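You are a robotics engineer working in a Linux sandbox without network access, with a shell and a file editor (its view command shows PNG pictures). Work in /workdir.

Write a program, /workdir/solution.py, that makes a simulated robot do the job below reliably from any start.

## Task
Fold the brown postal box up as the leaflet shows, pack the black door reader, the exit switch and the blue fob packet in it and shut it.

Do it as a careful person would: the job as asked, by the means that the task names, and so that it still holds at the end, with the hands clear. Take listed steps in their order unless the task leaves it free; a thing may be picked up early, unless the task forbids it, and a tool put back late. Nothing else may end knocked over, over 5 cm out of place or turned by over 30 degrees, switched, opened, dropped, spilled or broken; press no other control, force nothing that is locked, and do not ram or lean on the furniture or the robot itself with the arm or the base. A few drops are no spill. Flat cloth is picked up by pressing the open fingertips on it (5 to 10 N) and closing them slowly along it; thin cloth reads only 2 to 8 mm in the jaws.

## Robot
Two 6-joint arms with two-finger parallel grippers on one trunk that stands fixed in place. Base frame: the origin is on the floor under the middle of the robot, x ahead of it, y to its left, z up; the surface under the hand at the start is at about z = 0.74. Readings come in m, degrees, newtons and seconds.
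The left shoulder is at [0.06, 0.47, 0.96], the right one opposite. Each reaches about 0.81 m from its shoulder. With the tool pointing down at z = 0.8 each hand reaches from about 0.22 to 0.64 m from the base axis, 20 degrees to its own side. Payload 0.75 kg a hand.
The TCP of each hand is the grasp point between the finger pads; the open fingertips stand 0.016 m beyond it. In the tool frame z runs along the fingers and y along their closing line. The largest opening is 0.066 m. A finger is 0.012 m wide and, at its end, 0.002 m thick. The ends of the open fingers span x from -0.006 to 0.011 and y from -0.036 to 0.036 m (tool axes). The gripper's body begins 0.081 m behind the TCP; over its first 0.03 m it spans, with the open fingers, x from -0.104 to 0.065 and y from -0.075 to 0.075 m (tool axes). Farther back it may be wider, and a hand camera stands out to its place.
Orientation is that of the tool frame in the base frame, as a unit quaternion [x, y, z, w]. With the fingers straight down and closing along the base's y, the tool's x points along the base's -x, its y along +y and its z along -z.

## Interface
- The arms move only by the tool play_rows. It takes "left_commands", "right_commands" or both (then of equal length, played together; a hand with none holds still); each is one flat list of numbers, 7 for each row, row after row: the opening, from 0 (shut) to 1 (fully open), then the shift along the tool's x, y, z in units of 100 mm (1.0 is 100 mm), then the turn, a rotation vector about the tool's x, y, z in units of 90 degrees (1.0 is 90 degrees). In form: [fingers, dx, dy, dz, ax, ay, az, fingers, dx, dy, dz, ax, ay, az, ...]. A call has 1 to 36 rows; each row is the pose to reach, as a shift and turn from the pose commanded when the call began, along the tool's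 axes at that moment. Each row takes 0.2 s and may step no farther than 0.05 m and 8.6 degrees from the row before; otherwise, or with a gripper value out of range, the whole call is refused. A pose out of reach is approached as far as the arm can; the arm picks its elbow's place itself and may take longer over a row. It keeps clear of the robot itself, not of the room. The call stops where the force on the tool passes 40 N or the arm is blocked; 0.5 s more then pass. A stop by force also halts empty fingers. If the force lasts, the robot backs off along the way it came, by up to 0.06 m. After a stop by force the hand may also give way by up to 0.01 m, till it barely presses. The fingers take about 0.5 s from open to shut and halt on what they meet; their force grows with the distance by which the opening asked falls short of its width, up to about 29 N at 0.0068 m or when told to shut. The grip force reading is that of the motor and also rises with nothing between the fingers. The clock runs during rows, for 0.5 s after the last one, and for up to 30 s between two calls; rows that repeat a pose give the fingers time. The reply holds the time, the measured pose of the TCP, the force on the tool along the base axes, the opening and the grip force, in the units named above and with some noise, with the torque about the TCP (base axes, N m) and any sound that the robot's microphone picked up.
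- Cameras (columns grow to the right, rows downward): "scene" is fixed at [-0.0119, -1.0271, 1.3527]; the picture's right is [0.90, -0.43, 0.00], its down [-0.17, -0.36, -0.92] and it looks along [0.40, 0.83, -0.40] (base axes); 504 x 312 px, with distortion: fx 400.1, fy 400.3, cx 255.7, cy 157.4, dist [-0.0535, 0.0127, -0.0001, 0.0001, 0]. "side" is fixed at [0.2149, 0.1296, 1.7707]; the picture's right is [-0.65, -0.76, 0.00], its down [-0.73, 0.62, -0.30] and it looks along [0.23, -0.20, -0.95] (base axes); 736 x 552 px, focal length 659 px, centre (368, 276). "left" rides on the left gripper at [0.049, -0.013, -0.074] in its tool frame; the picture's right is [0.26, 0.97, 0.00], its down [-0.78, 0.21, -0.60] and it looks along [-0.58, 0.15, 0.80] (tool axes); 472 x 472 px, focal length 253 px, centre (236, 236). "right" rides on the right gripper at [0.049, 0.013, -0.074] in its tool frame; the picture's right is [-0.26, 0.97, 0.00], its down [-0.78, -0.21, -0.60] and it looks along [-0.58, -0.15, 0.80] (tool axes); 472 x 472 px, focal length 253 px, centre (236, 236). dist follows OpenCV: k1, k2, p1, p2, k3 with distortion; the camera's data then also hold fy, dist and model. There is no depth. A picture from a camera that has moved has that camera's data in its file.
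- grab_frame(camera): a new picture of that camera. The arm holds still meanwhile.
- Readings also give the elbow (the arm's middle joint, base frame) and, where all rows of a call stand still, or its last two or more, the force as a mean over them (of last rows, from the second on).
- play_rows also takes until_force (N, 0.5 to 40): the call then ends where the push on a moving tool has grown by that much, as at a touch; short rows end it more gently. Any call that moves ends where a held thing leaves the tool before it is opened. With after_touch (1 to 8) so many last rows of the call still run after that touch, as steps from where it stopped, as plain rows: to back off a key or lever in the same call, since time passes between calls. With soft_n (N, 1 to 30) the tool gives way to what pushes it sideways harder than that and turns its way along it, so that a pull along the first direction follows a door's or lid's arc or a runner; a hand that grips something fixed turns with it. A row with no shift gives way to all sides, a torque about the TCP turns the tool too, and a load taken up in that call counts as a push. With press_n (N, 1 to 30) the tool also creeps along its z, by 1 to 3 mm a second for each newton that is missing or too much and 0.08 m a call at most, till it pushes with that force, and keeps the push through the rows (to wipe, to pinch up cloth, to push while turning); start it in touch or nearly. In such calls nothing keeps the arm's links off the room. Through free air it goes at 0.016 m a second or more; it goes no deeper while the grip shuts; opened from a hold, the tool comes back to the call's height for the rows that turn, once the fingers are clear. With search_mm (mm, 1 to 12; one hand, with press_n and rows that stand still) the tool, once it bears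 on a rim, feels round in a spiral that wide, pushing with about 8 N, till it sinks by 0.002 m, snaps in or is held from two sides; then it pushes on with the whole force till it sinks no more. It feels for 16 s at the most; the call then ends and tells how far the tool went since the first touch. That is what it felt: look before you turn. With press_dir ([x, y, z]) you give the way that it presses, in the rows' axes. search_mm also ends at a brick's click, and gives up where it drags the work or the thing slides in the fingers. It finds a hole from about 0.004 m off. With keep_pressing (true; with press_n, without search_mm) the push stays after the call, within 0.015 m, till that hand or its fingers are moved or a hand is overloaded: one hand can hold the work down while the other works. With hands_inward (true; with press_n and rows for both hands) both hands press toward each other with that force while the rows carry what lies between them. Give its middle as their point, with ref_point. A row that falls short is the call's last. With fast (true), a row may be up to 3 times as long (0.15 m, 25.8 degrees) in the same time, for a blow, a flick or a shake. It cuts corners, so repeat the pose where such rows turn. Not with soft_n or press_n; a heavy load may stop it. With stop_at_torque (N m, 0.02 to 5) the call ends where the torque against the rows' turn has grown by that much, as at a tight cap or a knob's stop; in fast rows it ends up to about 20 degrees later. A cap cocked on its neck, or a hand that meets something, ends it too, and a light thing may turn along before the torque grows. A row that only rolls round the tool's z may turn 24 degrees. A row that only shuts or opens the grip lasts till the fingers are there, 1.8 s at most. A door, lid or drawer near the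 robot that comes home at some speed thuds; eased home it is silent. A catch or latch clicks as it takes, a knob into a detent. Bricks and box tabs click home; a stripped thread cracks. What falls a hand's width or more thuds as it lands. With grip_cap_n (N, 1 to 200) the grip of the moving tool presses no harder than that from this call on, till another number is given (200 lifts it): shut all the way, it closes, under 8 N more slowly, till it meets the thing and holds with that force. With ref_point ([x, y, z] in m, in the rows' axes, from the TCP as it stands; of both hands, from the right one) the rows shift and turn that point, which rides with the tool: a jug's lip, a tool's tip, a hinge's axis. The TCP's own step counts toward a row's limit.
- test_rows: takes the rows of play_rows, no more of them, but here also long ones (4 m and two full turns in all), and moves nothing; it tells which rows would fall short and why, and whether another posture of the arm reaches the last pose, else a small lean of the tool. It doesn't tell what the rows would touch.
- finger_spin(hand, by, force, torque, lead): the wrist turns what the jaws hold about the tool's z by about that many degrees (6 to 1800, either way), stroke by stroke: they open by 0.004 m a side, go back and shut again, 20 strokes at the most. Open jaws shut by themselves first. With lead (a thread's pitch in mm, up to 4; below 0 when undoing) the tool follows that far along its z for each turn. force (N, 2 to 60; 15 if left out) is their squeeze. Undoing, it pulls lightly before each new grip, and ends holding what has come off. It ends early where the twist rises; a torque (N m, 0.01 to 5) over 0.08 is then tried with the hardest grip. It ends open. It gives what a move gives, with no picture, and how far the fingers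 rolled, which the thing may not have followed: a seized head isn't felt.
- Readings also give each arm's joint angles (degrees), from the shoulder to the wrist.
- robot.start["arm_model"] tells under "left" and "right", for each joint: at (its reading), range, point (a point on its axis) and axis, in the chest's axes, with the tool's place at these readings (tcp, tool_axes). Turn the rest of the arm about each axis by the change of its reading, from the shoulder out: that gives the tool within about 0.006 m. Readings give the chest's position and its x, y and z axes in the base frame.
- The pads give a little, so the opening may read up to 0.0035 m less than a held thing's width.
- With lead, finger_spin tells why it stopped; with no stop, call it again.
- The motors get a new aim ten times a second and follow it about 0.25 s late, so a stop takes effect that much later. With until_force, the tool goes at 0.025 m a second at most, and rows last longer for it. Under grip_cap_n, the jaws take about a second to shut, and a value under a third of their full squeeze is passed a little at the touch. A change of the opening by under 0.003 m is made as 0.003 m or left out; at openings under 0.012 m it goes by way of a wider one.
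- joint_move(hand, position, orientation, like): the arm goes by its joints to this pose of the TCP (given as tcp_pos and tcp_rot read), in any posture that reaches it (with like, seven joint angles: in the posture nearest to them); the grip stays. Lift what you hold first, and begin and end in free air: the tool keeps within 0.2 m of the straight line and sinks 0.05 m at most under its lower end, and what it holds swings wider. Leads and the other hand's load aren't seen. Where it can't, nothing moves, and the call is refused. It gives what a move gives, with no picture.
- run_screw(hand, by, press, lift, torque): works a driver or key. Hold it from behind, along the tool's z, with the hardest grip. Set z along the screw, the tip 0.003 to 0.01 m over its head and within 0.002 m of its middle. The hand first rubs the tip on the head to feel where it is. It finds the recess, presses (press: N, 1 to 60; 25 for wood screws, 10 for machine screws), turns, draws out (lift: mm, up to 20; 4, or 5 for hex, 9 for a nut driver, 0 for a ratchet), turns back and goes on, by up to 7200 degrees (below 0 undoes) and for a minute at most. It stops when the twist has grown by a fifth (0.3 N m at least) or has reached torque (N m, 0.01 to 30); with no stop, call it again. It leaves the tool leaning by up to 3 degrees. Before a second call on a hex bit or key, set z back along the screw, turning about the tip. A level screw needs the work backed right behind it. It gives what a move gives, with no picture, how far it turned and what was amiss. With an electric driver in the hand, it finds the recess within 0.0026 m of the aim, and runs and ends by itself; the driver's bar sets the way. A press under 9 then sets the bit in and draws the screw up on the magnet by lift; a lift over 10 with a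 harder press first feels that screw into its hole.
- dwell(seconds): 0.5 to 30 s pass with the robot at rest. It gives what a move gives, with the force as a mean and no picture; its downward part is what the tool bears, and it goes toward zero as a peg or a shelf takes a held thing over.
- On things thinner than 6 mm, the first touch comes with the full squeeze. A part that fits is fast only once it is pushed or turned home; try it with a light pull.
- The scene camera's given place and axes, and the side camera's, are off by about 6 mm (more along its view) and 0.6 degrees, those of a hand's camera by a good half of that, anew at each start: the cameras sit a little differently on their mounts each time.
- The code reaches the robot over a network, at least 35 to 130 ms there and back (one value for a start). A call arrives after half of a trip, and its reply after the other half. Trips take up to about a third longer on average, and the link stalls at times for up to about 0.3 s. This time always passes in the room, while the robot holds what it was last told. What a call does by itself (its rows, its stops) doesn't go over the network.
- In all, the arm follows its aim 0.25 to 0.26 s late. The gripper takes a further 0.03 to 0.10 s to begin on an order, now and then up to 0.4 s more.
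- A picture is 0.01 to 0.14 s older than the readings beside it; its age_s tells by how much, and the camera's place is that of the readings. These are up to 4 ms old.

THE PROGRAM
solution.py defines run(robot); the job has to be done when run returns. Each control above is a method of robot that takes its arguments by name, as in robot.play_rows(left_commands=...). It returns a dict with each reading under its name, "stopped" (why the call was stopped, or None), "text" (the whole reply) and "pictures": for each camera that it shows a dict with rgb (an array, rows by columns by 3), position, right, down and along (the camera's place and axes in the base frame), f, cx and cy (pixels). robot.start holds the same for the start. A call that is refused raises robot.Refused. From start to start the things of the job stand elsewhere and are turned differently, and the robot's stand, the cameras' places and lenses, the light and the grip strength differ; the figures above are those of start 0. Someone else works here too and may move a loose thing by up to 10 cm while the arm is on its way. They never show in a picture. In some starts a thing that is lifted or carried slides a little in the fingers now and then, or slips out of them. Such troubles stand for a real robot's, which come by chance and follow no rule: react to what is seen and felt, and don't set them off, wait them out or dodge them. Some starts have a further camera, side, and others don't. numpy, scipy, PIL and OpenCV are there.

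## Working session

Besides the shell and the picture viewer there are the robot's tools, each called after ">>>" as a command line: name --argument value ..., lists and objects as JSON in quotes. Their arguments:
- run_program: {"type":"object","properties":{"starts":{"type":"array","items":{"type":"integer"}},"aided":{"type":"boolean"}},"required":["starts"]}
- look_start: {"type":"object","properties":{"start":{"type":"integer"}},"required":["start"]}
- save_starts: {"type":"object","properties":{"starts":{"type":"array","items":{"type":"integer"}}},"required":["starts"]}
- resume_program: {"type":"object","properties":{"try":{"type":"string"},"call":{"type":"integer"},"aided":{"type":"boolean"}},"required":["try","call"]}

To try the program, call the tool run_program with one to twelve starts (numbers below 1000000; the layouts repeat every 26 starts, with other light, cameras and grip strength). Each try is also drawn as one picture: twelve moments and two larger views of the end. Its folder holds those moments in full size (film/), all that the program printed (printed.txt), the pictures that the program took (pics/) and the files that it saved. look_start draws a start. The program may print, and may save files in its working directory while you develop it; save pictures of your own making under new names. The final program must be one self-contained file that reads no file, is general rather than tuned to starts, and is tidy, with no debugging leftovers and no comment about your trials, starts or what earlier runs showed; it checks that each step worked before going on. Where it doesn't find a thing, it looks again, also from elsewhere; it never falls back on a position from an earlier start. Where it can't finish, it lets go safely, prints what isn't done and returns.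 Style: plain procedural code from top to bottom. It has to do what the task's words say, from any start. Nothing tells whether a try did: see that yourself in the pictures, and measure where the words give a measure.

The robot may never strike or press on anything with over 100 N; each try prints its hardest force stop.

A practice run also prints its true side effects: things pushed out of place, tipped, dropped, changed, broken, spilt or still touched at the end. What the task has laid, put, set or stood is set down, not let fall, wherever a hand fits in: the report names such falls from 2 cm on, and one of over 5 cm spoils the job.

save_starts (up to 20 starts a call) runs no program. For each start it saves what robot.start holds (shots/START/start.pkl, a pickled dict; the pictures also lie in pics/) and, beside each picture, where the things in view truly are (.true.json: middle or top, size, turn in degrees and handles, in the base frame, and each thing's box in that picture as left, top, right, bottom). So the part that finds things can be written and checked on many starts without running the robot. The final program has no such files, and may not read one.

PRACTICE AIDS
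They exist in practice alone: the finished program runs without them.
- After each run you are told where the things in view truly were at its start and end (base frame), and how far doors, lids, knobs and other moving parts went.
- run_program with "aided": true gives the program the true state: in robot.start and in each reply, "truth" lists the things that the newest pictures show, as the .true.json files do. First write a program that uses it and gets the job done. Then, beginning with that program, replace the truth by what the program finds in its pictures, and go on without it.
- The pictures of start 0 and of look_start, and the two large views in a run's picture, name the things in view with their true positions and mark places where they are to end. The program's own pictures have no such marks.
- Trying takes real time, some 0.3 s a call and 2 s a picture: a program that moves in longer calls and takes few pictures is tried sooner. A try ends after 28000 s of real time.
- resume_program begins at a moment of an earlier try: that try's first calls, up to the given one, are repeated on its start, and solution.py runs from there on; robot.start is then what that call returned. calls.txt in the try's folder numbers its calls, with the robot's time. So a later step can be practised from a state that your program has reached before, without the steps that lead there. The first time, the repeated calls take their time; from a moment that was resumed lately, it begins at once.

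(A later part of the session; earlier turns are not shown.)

```bash
cd /workdir; cat src/a_base.py src/b_arm.py src/c_move.py
```

```text
import re
from types import SimpleNamespace

import cv2
import numpy as np
from scipy.spatial.transform import Rotation

HANDS = ('left', 'right')
JOINTS = [0, 1, 3, 4, 5, 6]
DOWN = np.diag([-1.0, 1.0, -1.0])
MM = 0.001
TABLE = 0.74
CARD = 3 * MM
JAWS = 0.066

job = SimpleNamespace(carrying=False)
arms = {}


class Trouble(Exception):
    """A step of the job could not be done."""


# ---------------------------------------------------------------- geometry

def turn(vector):
    return cv2.Rodrigues(np.array(vector, float))[0]


def rotvec(R):
    return Rotation.from_matrix(R).as_rotvec()


def rot(axis, degrees):
    return turn(np.eye(3)['xyz'.index(axis)] * np.radians(degrees))


def frame(p=(0, 0, 0), R=np.eye(3)):
    T = np.eye(4)
    T[:3, :3], T[:3, 3] = R, p
    return T


def inv(T):
    return frame(-T[:3, :3].T @ T[:3, 3], T[:3, :3].T)


def apply(T, points):
    return np.asarray(points, float) @ T[:3, :3].T + T[:3, 3]


def nudge(twist):
    return frame(twist[:3], turn(twist[3:]))


def twist_of(T):
    return np.r_[T[:3, 3], rotvec(T[:3, :3])]


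def hinge(point, axis, radians):
    R = turn(np.asarray(axis, float) * radians)
    return frame(point - R @ point, R)


def blend(A, B, share):
    R = A[:3, :3] @ turn(share * rotvec(A[:3, :3].T @ B[:3, :3]))
    return frame(A[:3, 3] + share * (B[:3, 3] - A[:3, 3]), R)


def unit(v):
    v = np.asarray(v, float)
    return v / np.linalg.norm(v, axis=-1, keepdims=True)


def squared_up(R):
    u, _, v = np.linalg.svd(R)
    return u @ v


def cross(a, b):
    return a[..., [1, 2, 0]] * b[..., [2, 0, 1]] - a[..., [2, 0, 1]] * b[..., [1, 2, 0]]


# ---------------------------------------------------------------- arms

def set_up_arms(start):
    for hand in HANDS:
        model, chest = start['arm_model'][hand], np.array(start['chest position'])
        arms[hand] = SimpleNamespace(
            at=np.radians(model['at'])[JOINTS], limits=np.radians(model['range'])[JOINTS],
            points=np.array(model['point'])[JOINTS] + chest, axes=unit(np.array(model['axis'])[JOINTS]),
            tool=frame(model['tcp'] + chest, squared_up(np.transpose(model['tool_axes']))),
            offsets=np.zeros(6), mount=np.zeros(6), grip=start[hand + '_grip_width'] / JAWS, bias=np.zeros(6),
            astray=False, gain=1 / 140)
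    take_readings(start)
    for arm in arms.values():
        aim_at_reading(arm)


def forward(arm, q):
    """Tool pose and Jacobian at these joint angles."""
    T, points, axes = np.eye(4), np.empty((6, 3)), np.empty((6, 3))
    for j in range(6):
        points[j], axes[j] = apply(T, arm.points[j]), T[:3, :3] @ arm.axes[j]
        T = T @ hinge(arm.points[j], arm.axes[j], q[j] - arm.at[j])
    T = T @ arm.tool
    return T, np.vstack([cross(axes, T[:3, 3] - points).T, axes.T])


def solve(arm, T, q):
    """Joint angles near q that give the pose T, and the error that is left."""
    for _ in range(25):
        reached, J = forward(arm, q)
        error = np.r_[T[:3, 3] - reached[:3, 3], rotvec(T[:3, :3] @ reached[:3, :3].T)]
        if np.abs(error).max() < 2e-5:
            break
        step = np.linalg.solve(J.T @ J + 1e-6 * np.eye(6), J.T @ error)
        q = q + step * min(1, 0.4 / np.abs(step).max())
    return q, np.abs(error).max()


def take_readings(reply):
    job.reply = reply
    for hand, arm in arms.items():
        arm.read = frame(reply[hand + '_tcp_pos'], Rotation.from_quat(reply[hand + '_tcp_rot']).as_matrix())
        arm.q = np.radians(reply[hand + '_joint angles'])[JOINTS]
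        reached, J = forward(arm, arm.q)
        arm.q[:3] += np.linalg.solve(J[:3, :3], arm.read[:3, 3] - reached[:3, 3])
        arm.pose = forward(arm, arm.q + arm.offsets)[0]
        arm.width = reply[hand + '_grip_width']
        arm.force = np.array(reply[hand + '_wrist_force'])

DEADBAND = np.radians([0.33, 0.6, 0.35, 0.12, 0.12, 0.12])
STIFFNESS = np.array([62.0, 180.0, 220.0, 60.0, 100.0, 15.0])


def command_for(arm, q, push):
    """The joint command that brings a soft joint with friction to q while the tool pushes with a force."""
    moving = np.abs(q - arm.turned_at) > np.radians(0.08)
    arm.heading = np.where(moving, np.sign(q - arm.turned_at), arm.heading)
    arm.turned_at = np.where(moving, q, arm.turned_at)
    load = forward(arm, q)[1].T @ push / STIFFNESS if np.any(push) else 0
    return np.clip(q + arm.bias + DEADBAND * arm.heading + load, arm.limits[:, 0] + 0.01, arm.limits[:, 1] - 0.01)


def way(T=None, grip=None, push=None):
    """A waypoint: true tool pose, opening in m and the force to push with. What is left out stays."""
    return SimpleNamespace(T=T, grip=grip, push=None if push is None else np.r_[push, 0, 0, 0][:6])


def leaned_in(arm, T):
    """The pose, leaned about the TCP as far as it takes for the wrist to be within the arm's reach."""
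    wrist = apply(T, [0, 0, -0.2]) - arm.points[1]
    axis, excess = cross(T[:3, 2], unit(wrist)), np.clip(np.linalg.norm(wrist) - 0.59, 0, 0.04)
    return frame(T[:3, 3], turn(axis * excess / (0.2 * axis @ axis + 1e-3)) @ T[:3, :3])


def plan_rows(paths, step):
    rows = {hand: [] for hand in paths}
    for i in range(max(len(path) for path in paths.values())):
        legs, count = {}, 1
        for hand, path in paths.items():
            arm, goal = arms[hand], path[min(i, len(path) - 1)]
            legs[hand] = [(arm.aim, arm.aim if goal.T is None else goal.T),
                          (arm.grip, arm.grip if goal.grip is None else goal.grip / JAWS),
                          (arm.push, arm.push if goal.push is None else np.array(goal.push, float))]
            change = twist_of(inv(arm.aim) @ legs[hand][0][1])
            count = max(count, np.linalg.norm(change[:3]) / step,
                        np.degrees(np.linalg.norm(change[3:])) / min(6, step * 600),
                        np.linalg.norm(arm.push - legs[hand][2][1]) / 3)
        count = int(np.ceil(count - 1e-6))
        for hand, (poses, grips, pushes) in legs.items():
            arm = arms[hand]
            for share in np.arange(1, count + 1) / count:
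                arm.aim = leaned_in(arm, blend(*poses, share))
                arm.grip = grips[0] + share * (grips[1] - grips[0])
                arm.push = pushes[0] + share * (pushes[1] - pushes[0])
                q, error = solve(arm, arm.aim, arm.aim_q + arm.offsets)
                if error > 1e-3:
                    raise Trouble(f'the {hand} hand cannot reach {arm.aim[:3, 3].round(3)}')
                arm.aim_q = q - arm.offsets
                rows[hand].append((forward(arm, command_for(arm, arm.aim_q, arm.push))[0], arm.grip))
    return rows


def send(rows, **options):
    """Plays rows of (commanded pose, opening), split so that they keep within the limits of a call."""
    fine = {hand: [] for hand in rows}
    last = {hand: arms[hand].sent for hand in rows}
    for i in range(len(next(iter(rows.values())))):
        changes = [twist_of(inv(last[hand]) @ rows[hand][i][0]) for hand in rows]
        count = 1 + int(max(max(np.linalg.norm(c[:3]) / 0.045, np.linalg.norm(c[3:]) / 0.135) for c in changes))
        for hand in rows:
            T, grip = rows[hand][i]
            fine[hand] += [(blend(last[hand], T, (k + 1) / count), grip) for k in range(count)]
            last[hand] = T
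    while next(iter(fine.values())):
        count = min(36, len(next(iter(fine.values()))))
        for hand in fine:
            turns = [np.linalg.norm(twist_of(inv(arms[hand].sent) @ T)[3:]) for T, _ in fine[hand][:count]]
            count = next((k for k, angle in enumerate(turns) if angle > 2), count)
        commands = {}
        for hand in fine:
            flat, back = [], inv(arms[hand].sent)
            for T, grip in fine[hand][:count]:
                change = twist_of(back @ T)
                flat += [np.clip(grip, 0, 1), *change[:3] * 10, *change[3:] / (np.pi / 2)]
            commands[hand + '_commands'] = [float(v) for v in flat]
            arms[hand].sent = T
        take_readings(job.robot.play_rows(**commands, **options))
        for hand, arm in arms.items():
            arm.astray |= f'{hand} hand out of reach' in job.reply['text']
        stop = job.reply['stopped'] or ''
        if 'left the tool' in stop and not job.carrying:
            row = int(re.search(r'row (\d+)', stop)[1])
            return carry_on({hand: steps[min(row, len(steps) - 1):] for hand, steps in fine.items()}, options)
        if stop:
            reply = job.reply
            for hand in fine:
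                aim_at_reading(arms[hand])
            if any(np.any(arm.push) for arm in arms.values()):
                carry_on({hand: [(arms[hand].sent, arms[hand].grip)] for hand in fine}, {})
            job.reply = reply
            return
        fine = {hand: steps[count:] for hand, steps in fine.items()}


def carry_on(rows, options):
    """A stop sets both arms' commands to where they stand. This goes on, and gives the idle arm its push back."""
    count = len(next(iter(rows.values())))
    rows = {hand: rows.get(hand, [(arm.sent, arm.grip)] * count) for hand, arm in arms.items()}
    for arm in arms.values():
        arm.sent = arm.read
    send(rows, **options)


def aim_at_reading(arm):
    arm.sent, arm.aim, arm.aim_q, arm.turned_at = arm.read, arm.pose, arm.q.copy(), arm.q.copy()
    arm.heading, arm.push = np.zeros(6), np.zeros(6)


def reset_command(hand):
    """In free air: sets the arm's command anew, after the robot has cut one short."""
    arm, T = arms[hand], arms[hand].read
    take_readings(job.robot.joint_move(hand=hand, position=T[:3, 3].tolist(), like=job.reply[hand + '_joint angles'],
                                       orientation=Rotation.from_matrix(T[:3, :3]).as_quat().tolist()))
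    aim_at_reading(arm)
    arm.sent, arm.astray, arm.bias = T, False, np.zeros(6)


def move(step=0.03, rest=0, options=None, **paths):
    """Moves one hand or both through their waypoints, in step."""
    paths = {hand: path if isinstance(path, list) else [path] for hand, path in paths.items()}
    rows = plan_rows(paths, step)
    send({hand: steps + steps[-1:] * rest for hand, steps in rows.items()}, **(options or {}))


def miss(hand):
    arm = arms[hand]
    return np.r_[arm.aim[:3, 3] - arm.pose[:3, 3], rotvec(arm.aim[:3, :3] @ arm.pose[:3, :3].T)]


def learn(hand, gain=0.7, free=()):
    """Takes the hand's miss into its joint bias, except along the directions left free."""
    arm, error = arms[hand], miss(hand)
    for direction in free:
        error[:3] -= unit(direction) * (error[:3] @ unit(direction))
    J = forward(arm, arm.q + arm.offsets)[1]
    change = np.linalg.solve(J.T @ J + 1e-5 * np.eye(6), J.T @ error)
    arm.bias = np.clip(arm.bias + gain * change, -0.1, 0.1)
    arm.heading = np.where(np.abs(change) > np.radians(0.1), np.sign(change), arm.heading)
    return np.linalg.norm(error[:3]) + 0.03 * np.linalg.norm(error[3:])


def settle(*hands, within=1.3 * MM, tries=4, free=()):
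    """Corrects the command until the hands stand where they are meant to."""
    for _ in range(tries):
        off = []
        for hand in hands:
            arm = arms[hand]
            before = arm.bias, arm.heading
            if learn(hand, free=free) > within:
                off.append(hand)
            else:
                arm.bias, arm.heading = before
        if not off:
            return True
        move(**{hand: way() for hand in off})
    return False
```

```bash
cd /workdir; cat src/g_moves.py
```

```text
# ---------------------------------------------------------------- moves round the box (mm, in the box's frame)

CORNER = np.array([8.5, 0, 16.6])
WIDE = JAWS / MM


def heading(degrees, lean=0):
    """The tool's axes when its tips lean toward this heading, with the closing line level."""
    return rot('z', degrees) @ rot('y', -lean) @ DOWN


def placed(point, R, finger=0, width=WIDE):
    """The tool pose that puts one fingertip (1 or -1; 0 for the middle between them) at a point."""
    return job.box @ frame((point - R @ (CORNER + [0, finger * width / 2, 0])) * MM, R)


def raised(T, height):
    return frame([0, 0, height * MM]) @ T


def backed(T, distance):
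    return T @ frame([0, 0, -distance * MM])


def pose_of(panel, angles):
    return folded({**job.angles, **angles})[panel]


def on_panel(panel, point, angles):
    return apply(pose_of(panel, angles), np.array(point, float) * MM) / MM


def fingertip(hand, finger):
    arm = arms[hand]
    return apply(inv(job.box) @ arm.pose, (CORNER + [0, finger * arm.width / MM / 2, 0]) * MM) / MM


def wrench(T, *loads):
    """The force and torque at the TCP that make up these (point, force) pairs."""
    total = np.zeros(6)
    for point, force in loads:
        force = job.box[:3, :3] @ force
        total += np.r_[force, cross(apply(job.box, point * MM) - T[:3, 3], force)]
    return total


def within_reach(arm, T):
    wrist = apply(T, [0, 0, -0.2]) - arm.points[1]
    return frame(unit(wrist) * min(0, 0.578 - np.linalg.norm(wrist))) @ T


def travel(hand, T, grip=None):
    """Lifts the hand above the box, carries it over with the wrist unwound and lowers it to T."""
    arm = arms[hand]
    top = max(apply(pose, body.corners)[:, 2].max() for pose, body in box_solids(job.box, job.angles))
    level = max(top, TABLE + 0.03) + 0.05
    first, last = (within_reach(arm, raised(pose, max(0, level - pose[2, 3]) / MM)) for pose in (arm.aim, T))
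    if arm.astray:
        move(**{hand: way(first)})
        reset_command(hand)
    start = end = solve(arm, first, arm.aim_q + arm.offsets)[0]
    for share in np.linspace(0.1, 1, 10):
        end = solve(arm, blend(first, last, share), end)[0]
    if np.cos(end[3]) < -0.3:
        end = end * [1, 1, 1, 1, -1, 1] + [0, 0, 0, np.pi, 0, np.pi]
    end = (end + np.pi) % (2 * np.pi) - np.pi
    path = [frame(blend(first, last, share)[:3, 3], forward(arm, start + share * (end - start))[0][:3, :3])
            for share in np.linspace(0, 1, 2 + int(np.abs(end - start).max()))]
    move(**{hand: [way(first)] + [way(pose, grip) for pose in path[1:]] + [way(T)]}, step=0.04)


def release(hand, height=40):
    """Takes the push off and lifts the hand."""
    arm = arms[hand]
    move(**{hand: [way(push=[0, 0, 0]), way(raised(arm.aim, 6)), way(raised(arm.aim, height))]}, step=0.012)


def park(hand):
    travel(hand, frame([0.33, 0.36 if hand == 'left' else -0.33, 0.97], DOWN), JAWS)


def wait(seconds):
    take_readings(job.robot.dwell(seconds=seconds))


def look_from(hand, T):
    """A picture from this pose of the hand, or from as near to it as the arm reaches."""
    travel(hand, within_reach(arms[hand], T), JAWS)
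    move(**{hand: way()})
    return look(hand)


def survey(hand, expected=None, steps=(4,)):
    """Looks at the box from its front (left hand) or from behind its lid, and from farther off if need be."""
    expected, shots = expected or {}, []
    middle = 0.35 * sum(PANELS[panel][1][0] for panel in expected) / max(1, len(expected))
    y, R = (115, heading(-90, 5)) if hand == 'left' else (-275, heading(90, 5))
    for x, out, z in ((middle, 1, 185), (-40, 1.15, 240), (40, 1.15, 240)):
        shots = shots[-1:] + [look_from(hand, placed(np.array([x, y * out, z + (job.angles['back wall'] > 25) * 40]), R))]
        place, angles, agrees = fit_box(shots, expected, steps)
        if agrees:
            job.box, job.angles = place, angles
            return
        steps = (30, 15, 8, 4)
    raise Trouble('the box is not to be seen')


def bear_down(hand, push_for, load, force):
    """Presses down until the wrist reads this force; gives the load that had to be asked for."""
    for _ in range(3):
        short = force - arms[hand].force[2]
        if abs(short) < 4:
            break
        load = np.clip(load + 0.7 * short, 2, 32)
        move(**{hand: way(push=push_for(load))})
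    return load


def pin(hand, x, y, R, force=20, z=3):
    """Holds the card down with the shut fingers."""
    T = placed(np.array([x, y, z]), R)
    travel(hand, raised(T, 10), 0)
    settle(hand, within=3 * MM, tries=2)
    move(**{hand: [way(T), way(push=-10 * Z)]}, step=0.005)
    bear_down(hand, lambda load: -load * Z, 10, force)


def slide_blank(goal):
    """Slides the blank with a fingertip of each hand on it."""
    spots = {'left': (np.array([-20, 20, 3]), heading(-50, 15)), 'right': (np.array([-20, -230, 3]), heading(40, 15))}
    for hand, spot in spots.items():
        travel(hand, raised(placed(*spot), 10), 0)
    move(**{hand: [way(placed(*spot)), way(push=-4 * Z)] for hand, spot in spots.items()}, step=0.005)
    along = unit(goal[:3, 3] - job.box[:3, 3])
    job.box = frame(along * 5 * MM) @ goal
    move(**{hand: [way(push=5 * along - 4 * Z), way(placed(*spot))] for hand, spot in spots.items()}, step=0.008, rest=2)
    move(**{hand: [way(push=[0, 0, 0]), way(raised(arms[hand].aim, 15))] for hand in HANDS}, step=0.01)
    job.box = goal
    park('right')


def slide_tray(goal):
    """Slides the box by its front wall."""
    grasp = inv(job.box) @ placed(np.array([-5.5, 78, 22]), DOWN)
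    travel('left', raised(job.box @ grasp, 40), 0.03)
    move(left=[way(job.box @ grasp), way(grip=0)], rest=3, step=0.015)
    move(left=way(goal @ grasp), step=0.012)
    settle('left', within=2 * MM, tries=2)
    job.box = goal
    move(left=[way(grip=0.025), way(), way(raised(goal @ grasp, 60))], step=0.02)


def bring_to(x, y, within):
    """Slides the box to where the hands reach it best, if it is not there, and gets them out of the way."""
    for attempt in range(4):
        off = place_of(job.box) - [x, y, 0]
        if np.linalg.norm(off * [1, 1, 0.15]) < (within + 3 * attempt) * MM:
            break
        (slide_tray if job.angles['inner wall'] > 75 else slide_blank)(standing(x, y, 0))
        survey('left', steps=(8, 4))
    else:
        raise Trouble('the box does not slide')
    if attempt:
        park('left')


def spanning(inner, outer, R, finger):
    """The tool pose nearest to the axes R with one fingertip at outer and the other at inner."""
    axis = cross(R[:, 1], finger * unit(outer - inner))
    return placed((inner + outer) / 2, turn(axis) @ R)


def prise(hand, panel, edge, R, top=34):
    """Bends a flat flap up: one finger holds the card down while the other grips the flap's edge and lifts it.
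    Tells whether the edge was still between the fingers at the top."""
    arm, (_, middle, out, _) = arms[hand], PANELS[panel]
    finger, length = np.sign(R[:, 1] @ out), np.subtract(edge, middle) @ out[:2] + 3 * (panel == 'inner wall')
    outer = np.array([*edge, -0.5]) + out * 4.5
    inner = outer - out * WIDE + 3.5 * Z
    T, load = spanning(inner, outer, R, finger), 14
    travel(hand, raised(T, 9), JAWS)
    settle(hand)
    move(**{hand: [way(T), way(push=wrench(T, (inner, -load * Z), (outer, -2 * Z)))]}, step=0.004)
    load = bear_down(hand, lambda load: wrench(T, (inner, -load * Z), (outer, -2 * Z)), load, 24)
    rp('press', hand, panel)
    move(**{hand: way(grip=0)}, rest=5, options=dict(grip_cap_n=12.5))
    rp('squeeze', hand, panel)
    first, inner, span = arm.pose, fingertip(hand, -finger), arm.width / MM
    arm.aim, arm.aim_q, arm.turned_at = first, arm.q.copy(), arm.q.copy()

    def stage(degrees):
        angle = np.radians(degrees)
        run, rise = span - length * (1 - np.cos(angle)), length * np.sin(angle) - 3
        tilt, width = np.arctan2(rise, run) + 3 / span, np.hypot(run, rise)
        swing = hinge(inner * MM, cross(out, Z), tilt)
        T = job.box @ swing @ frame(out * (width - span) / 2 * MM) @ inv(job.box) @ first
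        lift = min(2.5, 12 * angle) * Z - (3 + 13 * tilt) * out
        return way(T, push=wrench(T, (inner, -load * Z), (inner + out * run + Z * rise, lift)))

    def gripping():
        return arm.width > 0.04 and job.reply[hand + '_grasp_force'] > 4 and not job.reply['stopped']

    for angles in ([0], [3, 6], np.arange(7.5, 13, 1.5), np.arange(13.5, 19, 1.5), np.arange(20, top + 1, 2)):
        load = np.clip(load + 0.6 * (30 - arm.force[2]), 8, 32)
        move(**{hand: [stage(angle) for angle in angles]}, step=0.006)
        rp('lifted %.0f' % load, hand, panel)
        if not gripping():
            break
    else:
        wait(3)
    lifted = gripping() and fingertip(hand, finger)[2] > 0.35 * length
    move(**{hand: way(push=arm.push / 4)})
    move(**{hand: way(grip=JAWS)}, rest=1, options=dict(grip_cap_n=200))
    release(hand)
    return lifted


def sweep(hand, panel, edge, R, top, end=None, tilt=20):
    """Folds a bent flap over with the pad of one finger and holds it there till the crease has set."""
    arm, (_, middle, out, _) = arms[hand], PANELS[panel]
    finger, length, shove = np.sign(R[:, 1] @ out), np.subtract(edge, middle) @ out[:2], 7 - tilt / 8

    def stage(angle):
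        axes = pose_of(panel, {panel: angle})[:3, :3]
        under = turn(cross(Z, out) * np.radians(np.interp(angle, [30, 80], [tilt, 0])))
        depth = np.interp(angle, [5, 30], [9, max(9, length / 5)])
        tip = on_panel(end or panel, [*edge, 0], {panel: angle}) - depth * (under @ Z if angle < 90 else axes @ out)
        tip[2] = max(tip[2], 2.5)
        push = axes @ (Z * np.interp(angle, [15, 90], [100, 200]) / length - out * np.interp(angle, [30, 70], [shove, 0]))
        return placed(tip, under @ R, finger), job.box[:3, :3] @ push

    start = job.angles[panel]
    T, outward = stage(start)[0], job.box[:3, :3] @ out
    travel(hand, raised(frame(outward * 11 * MM) @ T, 3), JAWS)
    settle(hand, within=2 * MM)
    path = [way(T), way(push=-outward * (shove if start < 45 else 2)), way()]
    path += [way(T, push=push) for T, push in map(stage, np.linspace(start, top, 2 + int((top - start) / 7))[1:])]
    move(**{hand: path}, step=0.006)
    rp('swept', hand, panel)
    for _ in range(4):
        if top > 135:
            reached = 180 - np.degrees(np.arcsin(min(1, (fingertip(hand, finger)[2] - 1.5) / (length - 11))))
            move(**{hand: way(push=arm.push[:3] - np.clip(0.45 * (top - reached), -5, 5) * (0.3 * outward + Z))})
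            rp('firm %d' % reached, hand, panel)
        wait(1.5)
    rp('held', hand, panel)
    back = [stage(angle)[0] for angle in np.linspace(top, 0.6 * (top - 22), 6)]
    clear = frame(outward * 10 * MM) @ back[-1]
    move(**{hand: [way(T, push=[0, 0, 0]) for T in back] + [way(clear), way(raised(clear, 40))]}, step=0.012)


def fold_ear(ear, top=161):
    """Takes an ear between the fingers and turns it in about its crease, far enough for the crease to set."""
    side, (x, y), out, _ = PANELS[ear]
    down, along = -np.sign(x) * X, np.sign(x * y) * Y
    on_ear = frame((np.array([x, y, 1.5]) - 13 * down + 38 * out - 2 * along) * MM,
                   np.transpose([along, cross(down, along), down]))

    def stage(angle, tilt=91):
        return job.box @ pose_of(ear, {side: tilt, ear: angle}) @ on_ear

    first = frame(stage(job.angles[ear], job.angles[side])[:3, 3], stage(job.angles[ear], 93)[:3, :3])
    travel('left', first @ frame([0, 0, -0.03]), 0.03)
    settle('left', within=3 * MM, tries=1)
    move(left=[way(first), way(grip=4.5 * MM), way()], step=0.008)
    rp('forked', 'left', ear, side)
    move(left=[way(stage(angle)) for angle in np.linspace(job.angles[ear], top, 13)])
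    wait(6)
    rp('held', 'left', ear, side)
    back = [stage(angle) for angle in np.linspace(top, 0.62 * (top - 15), 6)]
    move(left=[way(T) for T in back] + [way(grip=0.022), way(), way(back[-1] @ frame([0, 0, -0.04]))], step=0.012)


def crease_wall_top():
    """Pinches the inner wall and turns it about the front wall's upper edge, so that this crease gives first in the roll."""
    def stage(front, tilt):
        return placed(on_panel('front wall', [-6, 128, 1.5], {'front wall': front}), rot('x', tilt) @ DOWN)

    travel('left', backed(stage(60, -25), 70), JAWS)
    move(left=way(stage(60, -25), 0.05), step=0.02)
    settle('left', within=2 * MM, tries=2)
    move(left=way(grip=0), rest=5)
    rp('pinched', 'left', 'front wall', 'wall top', 'inner wall')
    move(left=[way(stage(42, tilt)) for tilt in np.linspace(-20, 38, 7)], step=0.008)
    wait(4)
    rp('creased', 'left', 'front wall', 'wall top', 'inner wall')
    move(left=[way(stage(50, tilt)) for tilt in (30, 20, 10)] + [way(grip=0.05), way(), way(backed(stage(50, 10), 70))], step=0.015)


def roll_over():
    """Curls the inner wall down over the ears, pinches it to the front wall and drags its tabs into their slots.
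    Tells whether they clicked."""
    arm = arms['left']

    def stage(y, z, outer, tilt, push=(0, 0), shut=False):
        R, width = rot('x', -tilt) @ DOWN, min(WIDE, (outer - y) / np.cos(np.radians(tilt)))
        return way(placed(np.array([0, y, z]), R, -1, width) @ frame([0.006, 0, 0]), 0 if shut else width * MM,
                   job.box[:3, :3] @ np.r_[0, push])

    def behind(front):
        return stage(*on_panel('inner wall', [0, 155, 0], {'front wall': front})[1:], 200, 30, [-2, 0])

    def go(path, **options):
        move(left=path, step=0.005, options=options)
        rp('roll', 'left', 'front wall', 'wall top', 'inner wall', 'far side', 'near side', 'far front ear')

    front = job.angles['front wall']
    if job.angles['inner wall'] < 45:
        start = behind(front - 16)
        upright = [behind(angle) for angle in np.linspace(front, 88, 5)] + [stage(66, 63, 105, 30, [-5, -5])]
    else:
        start, upright = stage(78, 68, 200, 30), [stage(52, 68, 112, 30, [-2, 0]), stage(48, 62, 86, 30, [-4, 0])]
    travel('left', start.T, JAWS)
    settle('left', within=2 * MM, tries=2)
    go(upright + [stage(60, 51, 84, 30, [-2, -8]), stage(60, 44, 83.5, 30, [-2, -7])])
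    go([stage(52, 35, 83.5, 20, [-2, -3]), stage(47, 23, 83.5, 8, [-2, -2])])
    for _ in range(3):
        go([stage(52, 15, 85, -2), stage(56, 9.5, 86, -4), stage(62, 9, 86, -4), stage(68, 9, 86, -4)] + [way(grip=0)] * 3)
        go([stage(74, 9, 83 - 0.7 * min(0, tilt), tilt, shut=True) for tilt in (-3, -2, -1, 0, 1, 2, 1, 0)])
        if arm.width < 0.0098:
            break
    go([way()] * 3, grip_cap_n=13)
    clicked = False
    for load in (16, 20, 24, 28, 32):
        if clicked or job.reply['stopped'] or arm.width > 0.012:
            break
        go([way(push=-load * Z), way()])
        clicked = 'click' in job.reply['text']
    if clicked:
        go([way(push=[0, 0, 0]), way(grip=0.02), way()], grip_cap_n=200)
    else:
        go([stage(60, 11, 84, 0), stage(47, 23, 84, 8), stage(42, 45, 100, 20), stage(50, 70, 115, 20)], grip_cap_n=200)
    release('left', 70)
    return clicked


def lift_lid(top=52):
    """Lifts the lid by its near wing till the back crease has set, so that a finger fits under it."""
    def stage(angle):
        angles = {'back wall': 0.85 * angle, 'lid': 0.15 * angle, 'near wing': job.angles['near wing'] + 5}
        return placed(on_panel('near wing', [-107, -203, 1.5], angles) - [0, 5.5, 6], heading(90))

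    travel('right', raised(stage(0), 35), 0.026)
    settle('right', within=2 * MM, tries=2)
    move(right=way(stage(0)), step=0.012)
    move(right=way(grip=0), rest=4, options=dict(grip_cap_n=10))
    move(right=[way(stage(angle)) for angle in np.linspace(4, top, 13)], step=0.012)
    rp('lid up', 'right', 'back wall', 'lid', 'near wing', 'lid flap')
    wait(5)
    move(right=[way(stage(angle)) for angle in np.linspace(top, 22, 6)], step=0.015)
    move(right=[way(grip=0.024), way(), way(raised(stage(22), 45))], options=dict(grip_cap_n=200), step=0.015)


def behind_lid(back, lid, width, x=0, inset=20):
    """The hand's pose with one finger on the lid's outer face, this far from its front edge."""
    along = rot('x', min(-back - lid, -45 if width else -68))[:, 1]
    tip = on_panel('lid', [x, -284, 0 if width else -2], {'back wall': back, 'lid': lid}) + inset * along
    return placed(tip, rot('x', 45) @ DOWN, -1, width)


def get_behind_lid(width, x=0):
    T = frame(job.box[:3, :3] @ [0, -0.01, -0.006]) @ behind_lid(job.angles['back wall'], job.angles['lid'], width, x)
    travel('right', T @ frame([0, 0, -0.035]), width * MM)
    move(right=way(T), step=0.012)


def swing_back_up():
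    get_behind_lid(WIDE)
    path = [(back, 0) for back in np.linspace(job.angles['back wall'], 88, 12)] + [(90, 6), (90, 12)]
    move(right=[way(behind_lid(*angles, WIDE)) for angles in path], step=0.012)
    rp('upright', 'right', 'back wall', 'lid', 'near wing', 'far wing', 'lid flap')
    wait(6)
    move(right=[way(behind_lid(back, 0, WIDE)) for back in np.linspace(90, 48, 6)], step=0.02)
    move(right=way(arms['right'].aim @ frame([0, 0, -0.06])))


def swing_lid_shut():
    """The right hand swings the lid over; the left takes it on, tucks the flap in and presses the lid home."""
    def tuck(y, z, tilt=11, push=(0, 0)):
        return way(placed(np.array([-30, y, z]), rot('x', -tilt) @ DOWN, 1), JAWS, job.box[:3, :3] @ np.r_[0, push])

    pin('left', -55, 79.5, rot('x', -40) @ DOWN, 13, 51)
    get_behind_lid(0, 35)
    path = [behind_lid(back, 0, 0, 35) for back in np.linspace(job.angles['back wall'], 90, 8)]
    path += [behind_lid(90, lid, 0, 35, 20 + lid) for lid in np.linspace(6, 57, 9)]
    move(right=[way(T) for T in path], step=0.012)
    rp('over', 'right', 'back wall', 'lid', 'near wing', 'far wing', 'lid flap')
    release('left', 8)
    move(left=[way(placed(np.array([-50, 125, 80]), rot('x', -35) @ DOWN, 1, 0)),
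               way(placed(np.array([-40, 125, 160]), rot('x', -20) @ DOWN, 1, 0)), tuck(110, 160), tuck(85, 160)])
    move(left=[tuck(88, 130), tuck(98, 88, push=(0, -2))], step=0.008)
    stop = placed(np.array([20, -86, 38]), rot('x', 45) @ DOWN, 0, 0)
    move(right=[way(T @ frame([0, 0, -back])) for T, back in ((arms['right'].aim, 0.02), (stop, 0.05), (stop, 0.008))])
    settle('right', within=2 * MM, tries=2)
    move(right=way(stop), step=0.004)
    for y, z, push in ((84, 78, (-2, -2)), (72, 70, (-3, -2)), (70, 63, (-3, -2)), (71, 57, (-3, -2))):
        move(left=tuck(y, z, push=push), right=way(push=job.box[:3, :3] @ Y * -0.6 * push[0]), step=0.004)
        rp('tuck', 'left', 'back wall', 'lid', 'near wing', 'far wing', 'lid flap')
    move(left=tuck(88, 57, push=(0, -1)), right=way(push=[0, 0, 0]), step=0.004)
    move(left=[tuck(92, 60, 0, (0, -2)), tuck(92, 53, 0, (0, -2))], step=0.004)
    for load in range(4, 17, 2):
        if fingertip('left', -1)[2] < 51:
            break
        move(left=way(push=-load * Z))
    wait(8)
    rp('pressed', 'left', 'back wall', 'lid', 'near wing', 'far wing', 'lid flap')
    move(right=way(stop @ frame([0, 0, -0.06])))
    release('left', 60)
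```

```bash
cd /workdir; cat src/h_steps.py src/i_run.py
```

```text
# ---------------------------------------------------------------- the steps; each tells whether it has worked

VIEWS = {  # fingertips' place over the blank, heading and lean
    'left': [(0, 115, 185, -90, 5), (-50, 130, 90, 0, 5), (90, 90, 65, -90, 10), (-80, 90, 65, -130, 5), (-50, -60, 75, -30, 20)],
    'right': [(0, -275, 185, 90, 5), (-40, -280, 95, 0, 8), (80, -270, 75, 90, 15), (-85, -275, 70, 110, 5), (-40, -110, 75, 65, 40)]}
FOLDING, LID_FOLDING, PACKING = (0.394, 0.205), (0.39, 0.17), (0.375, 0.055)
SIDES = {'far side': 139.5, 'near side': -139.5}
EARS = ('far front ear', 'near front ear', 'near back ear', 'far back ear')


def find_blank():
    """Finds the blank roughly, from high above the table."""
    for y in (0.18, 0.33, 0.08):
        shot = look_from('left', frame([0.36, y, 1.05], heading(-10, -4)))
        card, cells = from_above(shot, card_likeness(shot), np.array([0.42, 0.08, TABLE]), 0.36)
        if (card > 0).sum() > 2500:
            job.box = standing(*np.median(cells[card > 0], 0)[:2] + [0, 0.06], 0)
            job.box, _, agrees = fit_box([shot], {}, (30, 15, 8, 4))
            if agrees:
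                return
    raise Trouble('the blank is not to be seen')


def calibrate(count):
    """Fits the arms to the blank as seen from so many poses of each hand. Tells whether enough of the sights agree."""
    sights, mounts = [], []
    for hand in HANDS:
        for i, (*point, yaw, lean) in enumerate(VIEWS[hand][:count]):
            shot = look_from(hand, placed(np.array(point), heading(yaw, lean)))
            mount, information, seen = sight_fingers(shot)
            if seen > 70:
                mounts.append((hand, mount, root_of(information, [0.4 * MM, 0.005])))
            if i == 0:
                job.box = fit_box([shot], {}, (15, 8, 4))[0]
            camera, information, fitted = sight_blank(shot, (20, 10, 5, 3, 3))
            sights.append((shot, camera, root_of(information, [0.6 * MM, 0.002])))
            error = fit_arms(sights, mounts)
            rp_cal(hand, seen, fitted, error)
            if fitted < 40 or error > 1.5:
                sights.pop()
                fit_arms(sights, mounts)
        park(hand)
    return all(sum(shot.hand == hand for shot, _, _ in sights) > 0.7 * count for hand in HANDS)


def lay_out():
    """Finds the blank, slides it to where both hands reach it and calibrates the arms on it."""
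    park('right')
    find_blank()
    if not calibrate(2):
        return False
    bring_to(*FOLDING, 7)
    return calibrate(5)


def bend(hand, panel, edge, R, place, top=34):
    """Prises a flap up until it stands clear of the table; the box is slid back to its place between tries."""
    for attempt in range(4):
        if job.angles[panel] < 8:
            bring_to(*place, 6 if attempt else 22)
            job.angles[panel] = top / 2 - 2 if prise(hand, panel, edge, R, top) else 0
            survey(hand, steps=(8, 4))
    if job.angles[panel] < 8:
        raise Trouble(f'the {panel} does not come up')


def raise_sides():
    for side, x in reversed(SIDES.items()):
        bend('left', side, (x, 0), heading(-90, 5), FOLDING)
    pin('right', 3, -73, heading(85, 46))
    for side, x in SIDES.items():
        if job.angles[side] < 87:
            sweep('left', side, (x, 35), heading(-90, 18), 157, tilt=20 if x > 0 else 0)
            front, back = (side.replace('side', end) for end in ('front ear', 'back ear'))
            job.angles[back] = -35
            survey('left', {side: 92, front: -35})
            job.angles[back] = job.angles[front]
    release('right')
    return min(job.angles[side] for side in SIDES) >= 87


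def turn_ears_in():
    pin('right', -20, -265, heading(60, 30), 14)
    for ear in EARS:
        if job.angles[ear] < 60:
            fold_ear(ear)
            survey('left', {ear: 88, PANELS[ear][0]: 87})
    release('right')
    return min(job.angles[ear] for ear in EARS) >= 60


def hold_base():
    if not np.any(arms['right'].push):
        pin('right', 5, -58, heading(75, 44))


def raise_front_wall():
    bend('left', 'inner wall', (-10, 183), heading(0), FOLDING, 45)
    hold_base()
    sweep('left', 'front wall', (0, 183), heading(0), 88, 'inner wall')
    crease_wall_top()
    job.angles.update({'wall top': 30, 'inner wall': 22})
    survey('left', {'front wall': 44})
    return job.angles['front wall'] >= 30


def roll_front_wall():
    if job.angles['front wall'] < 80:
        hold_base()
        clicked = roll_over()
        release('right')
        park('right')
        job.angles.update({panel: 90 for panel in (*SIDES, *EARS)})
        job.angles.update({'wall top': 80, 'inner wall': 100} if clicked else {'wall top': 45, 'inner wall': 60})
        survey('left', {'front wall': 90 if clicked else 52}, (4,) if clicked else (8, 4))
    if job.angles['front wall'] < 80:
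        job.angles.update({'wall top': 45, 'inner wall': 60})
        return False
    job.angles.update({'front wall': 90, 'wall top': 90, 'inner wall': 90})
    pin('left', 0, 79, heading(-90, -10), 12, 53)
    move(left=way(push=-18 * Z), rest=2)
    rp('seat', 'left', 'front wall', 'wall top', 'inner wall')
    release('left')
    return True


def raise_lid_flaps():
    bring_to(*LID_FOLDING, 8)
    bend('right', 'far wing', (127.5, -243), heading(90, 9), LID_FOLDING)
    bend('right', 'near wing', (-127.5, -225), heading(90, 5), LID_FOLDING)
    bend('right', 'lid flap', (0, -322), heading(0, 5), LID_FOLDING)
    bring_to(*LID_FOLDING, 7)
    mark('bent')
    pin('left', 15, -158, heading(-70, 30) @ rot('z', -60), 22)
    flaps = (('far wing', (127.5, -238), heading(90, 34), 148, 20, 86),
             ('near wing', (-127.5, -248), heading(107, 22), 156, 15, 88),
             ('lid flap', (30, -322), rot('x', 15) @ DOWN, 122, 10, 55))
    for panel, edge, R, top, tilt, least in flaps:
        if job.angles[panel] < least:
            sweep('right', panel, edge, R, top, tilt=tilt)
            survey('right', {panel: 0.68 * (top - 15)})
    release('left')
    return all(job.angles[panel] >= least for panel, *_, least in flaps)


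def raise_back_wall():
    pin('left', 0, 20, heading(-90, 28), 15)
    if job.angles['back wall'] < 10:
        lift_lid()
        survey('right', {'back wall': 15})
    if job.angles['back wall'] >= 10:
        swing_back_up()
        job.angles['back wall'] = 42
    park('right')
    release('left')
    survey('left', {'back wall': job.angles['back wall']})
    return job.angles['back wall'] > 30


SLOTS = {'door reader': (0, -45, 0, 15), 'exit switch': (31, 20, 90, 23), 'fob packet': (-31, 20, 90, 23)}
BOARD = TABLE + 8 * MM


def seek(name):
    """Looks over the table beside the box, and then over the box, for one of the goods."""
    for x, y, lean in ((0.41, -0.4, 3), (0.41, -0.28, 3), (0.41, -0.52, 3), (0.41, -0.16, 3), (0.33, -0.06, 15), (0.5, -0.2, 20)):
        shot = look_from('right', frame([x, y, 1.0], heading(90, lean)))
        found = find_good(shot, name, np.array([0.43, y + 0.004 * lean, BOARD]), 0.25)
        if found is not None:
            return found
    raise Trouble(f'the {name} is not to be seen')


def grasp_on(good, lean):
    """The tool's pose for taking a good that lies at this pose, leaning away from the right arm."""
    R = heading(0 if good[:2, 0] @ [1, 1] > 0 else 180, lean)
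    return good @ frame(np.array([0, 0, 3.5 * MM]) - R @ (CORNER - [6, 0, 0]) * MM + Z * 6 * MM * np.sin(np.radians(lean)), R)


def apart(A, B):
    """How far two poses of a good differ, in mm at its middle or its ends."""
    x, y, yaw = place_of(inv(A) @ B)
    return max(np.hypot(x, y) / MM, 45 * abs(np.sin(yaw)))


def make_room(grasp):
    """Slides the box off if its lid would be in the way of the hand."""
    body = apply(grasp, [(x, y, -0.081) for x in (-0.104, 0.065) for y in (-0.07, 0.07)])
    body += np.outer(np.maximum(0, TABLE + 0.14 - body[:, 2]), grasp[:3, 2] / grasp[2, 2])
    x, y, _ = place_of(job.box)
    clear = body[:, 1].max() + 0.25
    if grasp[1, 3] < y - 0.09 and y < clear and body[:, 0].min() < x + 0.11 and body[:, 0].max() > x - 0.11:
        park('right')
        bring_to(PACKING[0], clear + 0.01, 8)


def home_in(name, lean):
    """Brings the open hand to just above one of the goods, by looks from ever nearer. Gives its pose, or None."""
    found, change = seek(name), 100
    for _ in range(8):
        grasp, close = grasp_on(found, lean), change < 20
        if close:
            move(right=way(backed(grasp, 35)), step=0.02)
            settle('right', within=2 * MM, tries=2)
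            shot = look('right')
        else:
            make_room(grasp)
            shot = look_from('right', backed(grasp, 110))
        before, found = found, find_good(shot, name, found[:3, 3], 0.13)
        change = 100 if found is None else apart(before, found)
        if close and change < 5:
            return found
        if close and change >= 20:
            move(right=way(backed(grasp, 110)))
        if found is None:
            break
    return None


def holding(name):
    return abs(arms['right'].width / MM - GOODS[name][1]) < 5 and job.reply['right_grasp_force'] > 4


def pick(name, lean):
    """Takes one of the goods up. Gives its pose in the tool's frame, or None."""
    arm, found = arms['right'], home_in(name, lean)
    if found is None:
        return None
    grasp = grasp_on(found, lean)
    move(right=[way(backed(grasp, 24), 0.057), way(), way(raised(grasp, 3))], step=0.006)
    rp('lowered', 'right')
    if arm.pose[2, 3] - arm.aim[2, 3] < 5 * MM:
        for depth in np.arange(4.5, 15, 2.5):
            move(right=way(raised(grasp, -depth)), step=0.004)
            if arm.force[2] > 7:
                break
        rp('touched', 'right')
        sunk = min(0, max(arm.pose[2, 3] - grasp[2, 3] + 3.5 * MM, TABLE - BOARD))
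        move(right=way(raised(grasp, sunk / MM)), step=0.004)
        settle('right', within=3 * MM, tries=2)
        move(right=way(grip=0), rest=5, options=dict(grip_cap_n=12))
        rp('gripped', 'right')
        held = inv(arm.pose) @ raised(found, sunk / MM)
        if holding(name):
            job.carrying = True
            move(right=[way(raised(arm.aim, 8)), way(backed(raised(grasp, 8), 110))], step=0.015)
            return held
    open_hand(0.057)
    return None


def open_hand(width):
    """Lets go with the right hand and draws it back."""
    job.carrying = False
    move(right=[way(grip=width), way(push=[0, 0, 0]), way()], options=dict(grip_cap_n=200))
    move(right=[way(backed(arms['right'].aim, 25)), way(raised(backed(arms['right'].aim, 25), 40))], step=0.012)


def pack(name):
    x, y, yaw, lean = SLOTS[name]
    if job.box[1, 3] > 0.15:
        bring_to(*PACKING, 8)
    park('left')
    arm, held = arms['right'], pick(name, lean)
    if held is None:
        return False
    if abs(job.box[1, 3] - PACKING[1]) > 0.012:
        travel('right', frame([0.36, -0.36, 0.96], arm.aim[:3, :3]))
        bring_to(*PACKING, 8)
    goal = job.box @ frame(np.array([x, y, 3]) * MM, rot('z', yaw))
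    T = grasp_on(goal, lean)
    if holding(name):
        travel('right', raised(T, 65))
    if holding(name):
        settle('right', within=2 * MM, tries=2)
        seen = find_good(look('right'), name, (arm.pose @ held)[:3, 3], 0.04)
        rp('carried', 'right')
        if seen is not None:
            slid = inv(goal) @ T @ inv(arm.pose) @ seen
            T = frame(goal[:3, 0] * -slid[0, 3]) @ T
        move(right=[way(raised(T, 10)), way()], step=0.012)
    if not holding(name):
        open_hand(JAWS)
        return False
    job.carrying = False
    move(right=[way(raised(T, -2)), way(push=-3 * Z), way()], step=0.003)
    rp('set down', 'right')
    open_hand(0.054)
    found = find_good(look_from('right', backed(T, 110)), name, goal[:3, 3], 0.06)
    rp_packed(name, found)
    return found is not None and apart(found, goal) < 10


def shut_box():
    park('right')
    survey('left')
    swing_lid_shut()
    job.angles.update({'back wall': 88, 'lid': 92, 'lid flap': 88})
    park('right')
    survey('left', {'lid': 92}, (8, 4))
    shut = job.angles['lid'] > 85
    if not shut:
        job.angles.update({'back wall': 50, 'lid': 48})
        survey('left', {'lid flap': 70, 'lid': 48}, (8, 4))
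    park('left')
    return shut


STEPS = [('lay the blank out', lay_out), ('raise the sides', raise_sides), ('turn the ears in', turn_ears_in),
         ('raise the front wall', raise_front_wall), ('roll the front wall over', roll_front_wall),
         ("raise the lid's wings and flap", raise_lid_flaps), ('raise the back wall', raise_back_wall),
         *((f'pack the {name}', lambda name=name: pack(name)) for name in SLOTS), ('shut the box', shut_box)]


def begin(robot):
    job.robot, job.box = robot, np.eye(4)
    job.angles = {panel: 0 for panel in PANELS if panel != 'base'}
    set_up_arms(robot.start)


def set_down():
    """Puts what the right hand carries down on the table, clear of the box."""
    arm = arms['right']
    travel('right', frame([0.42, -0.27, TABLE + 0.06], arm.pose[:3, :3]))
    while arm.force[2] < 7 and arm.aim[2, 3] > TABLE + 0.008:
        move(right=way(raised(arm.aim, -2.5)))
    open_hand(JAWS)


def let_go():
    """Frees both hands and parks them."""
    for arm in arms.values():
        sent = arm.sent
        aim_at_reading(arm)
        arm.sent, arm.grip = sent, min(arm.grip, arm.width / JAWS)
    if job.carrying:
        set_down()
    for hand, arm in arms.items():
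        move(**{hand: [way(grip=min(JAWS, arm.width + 0.012)), way()]}, options=dict(grip_cap_n=200))
        release(hand)
        park(hand)


def attempt(step):
    try:
        return step()
    except (Trouble, job.robot.Refused) as trouble:
        print(trouble)
        let_go()
        return False


def run(robot):
    begin(robot)
    for done, (_, step) in enumerate(STEPS):
        if not any(attempt(step) for _ in range(4)):
            attempt(let_go)
            print('Not done:', ', '.join(name for name, _ in STEPS[done:]))
            return
    print('The box is folded, packed and shut.')
```

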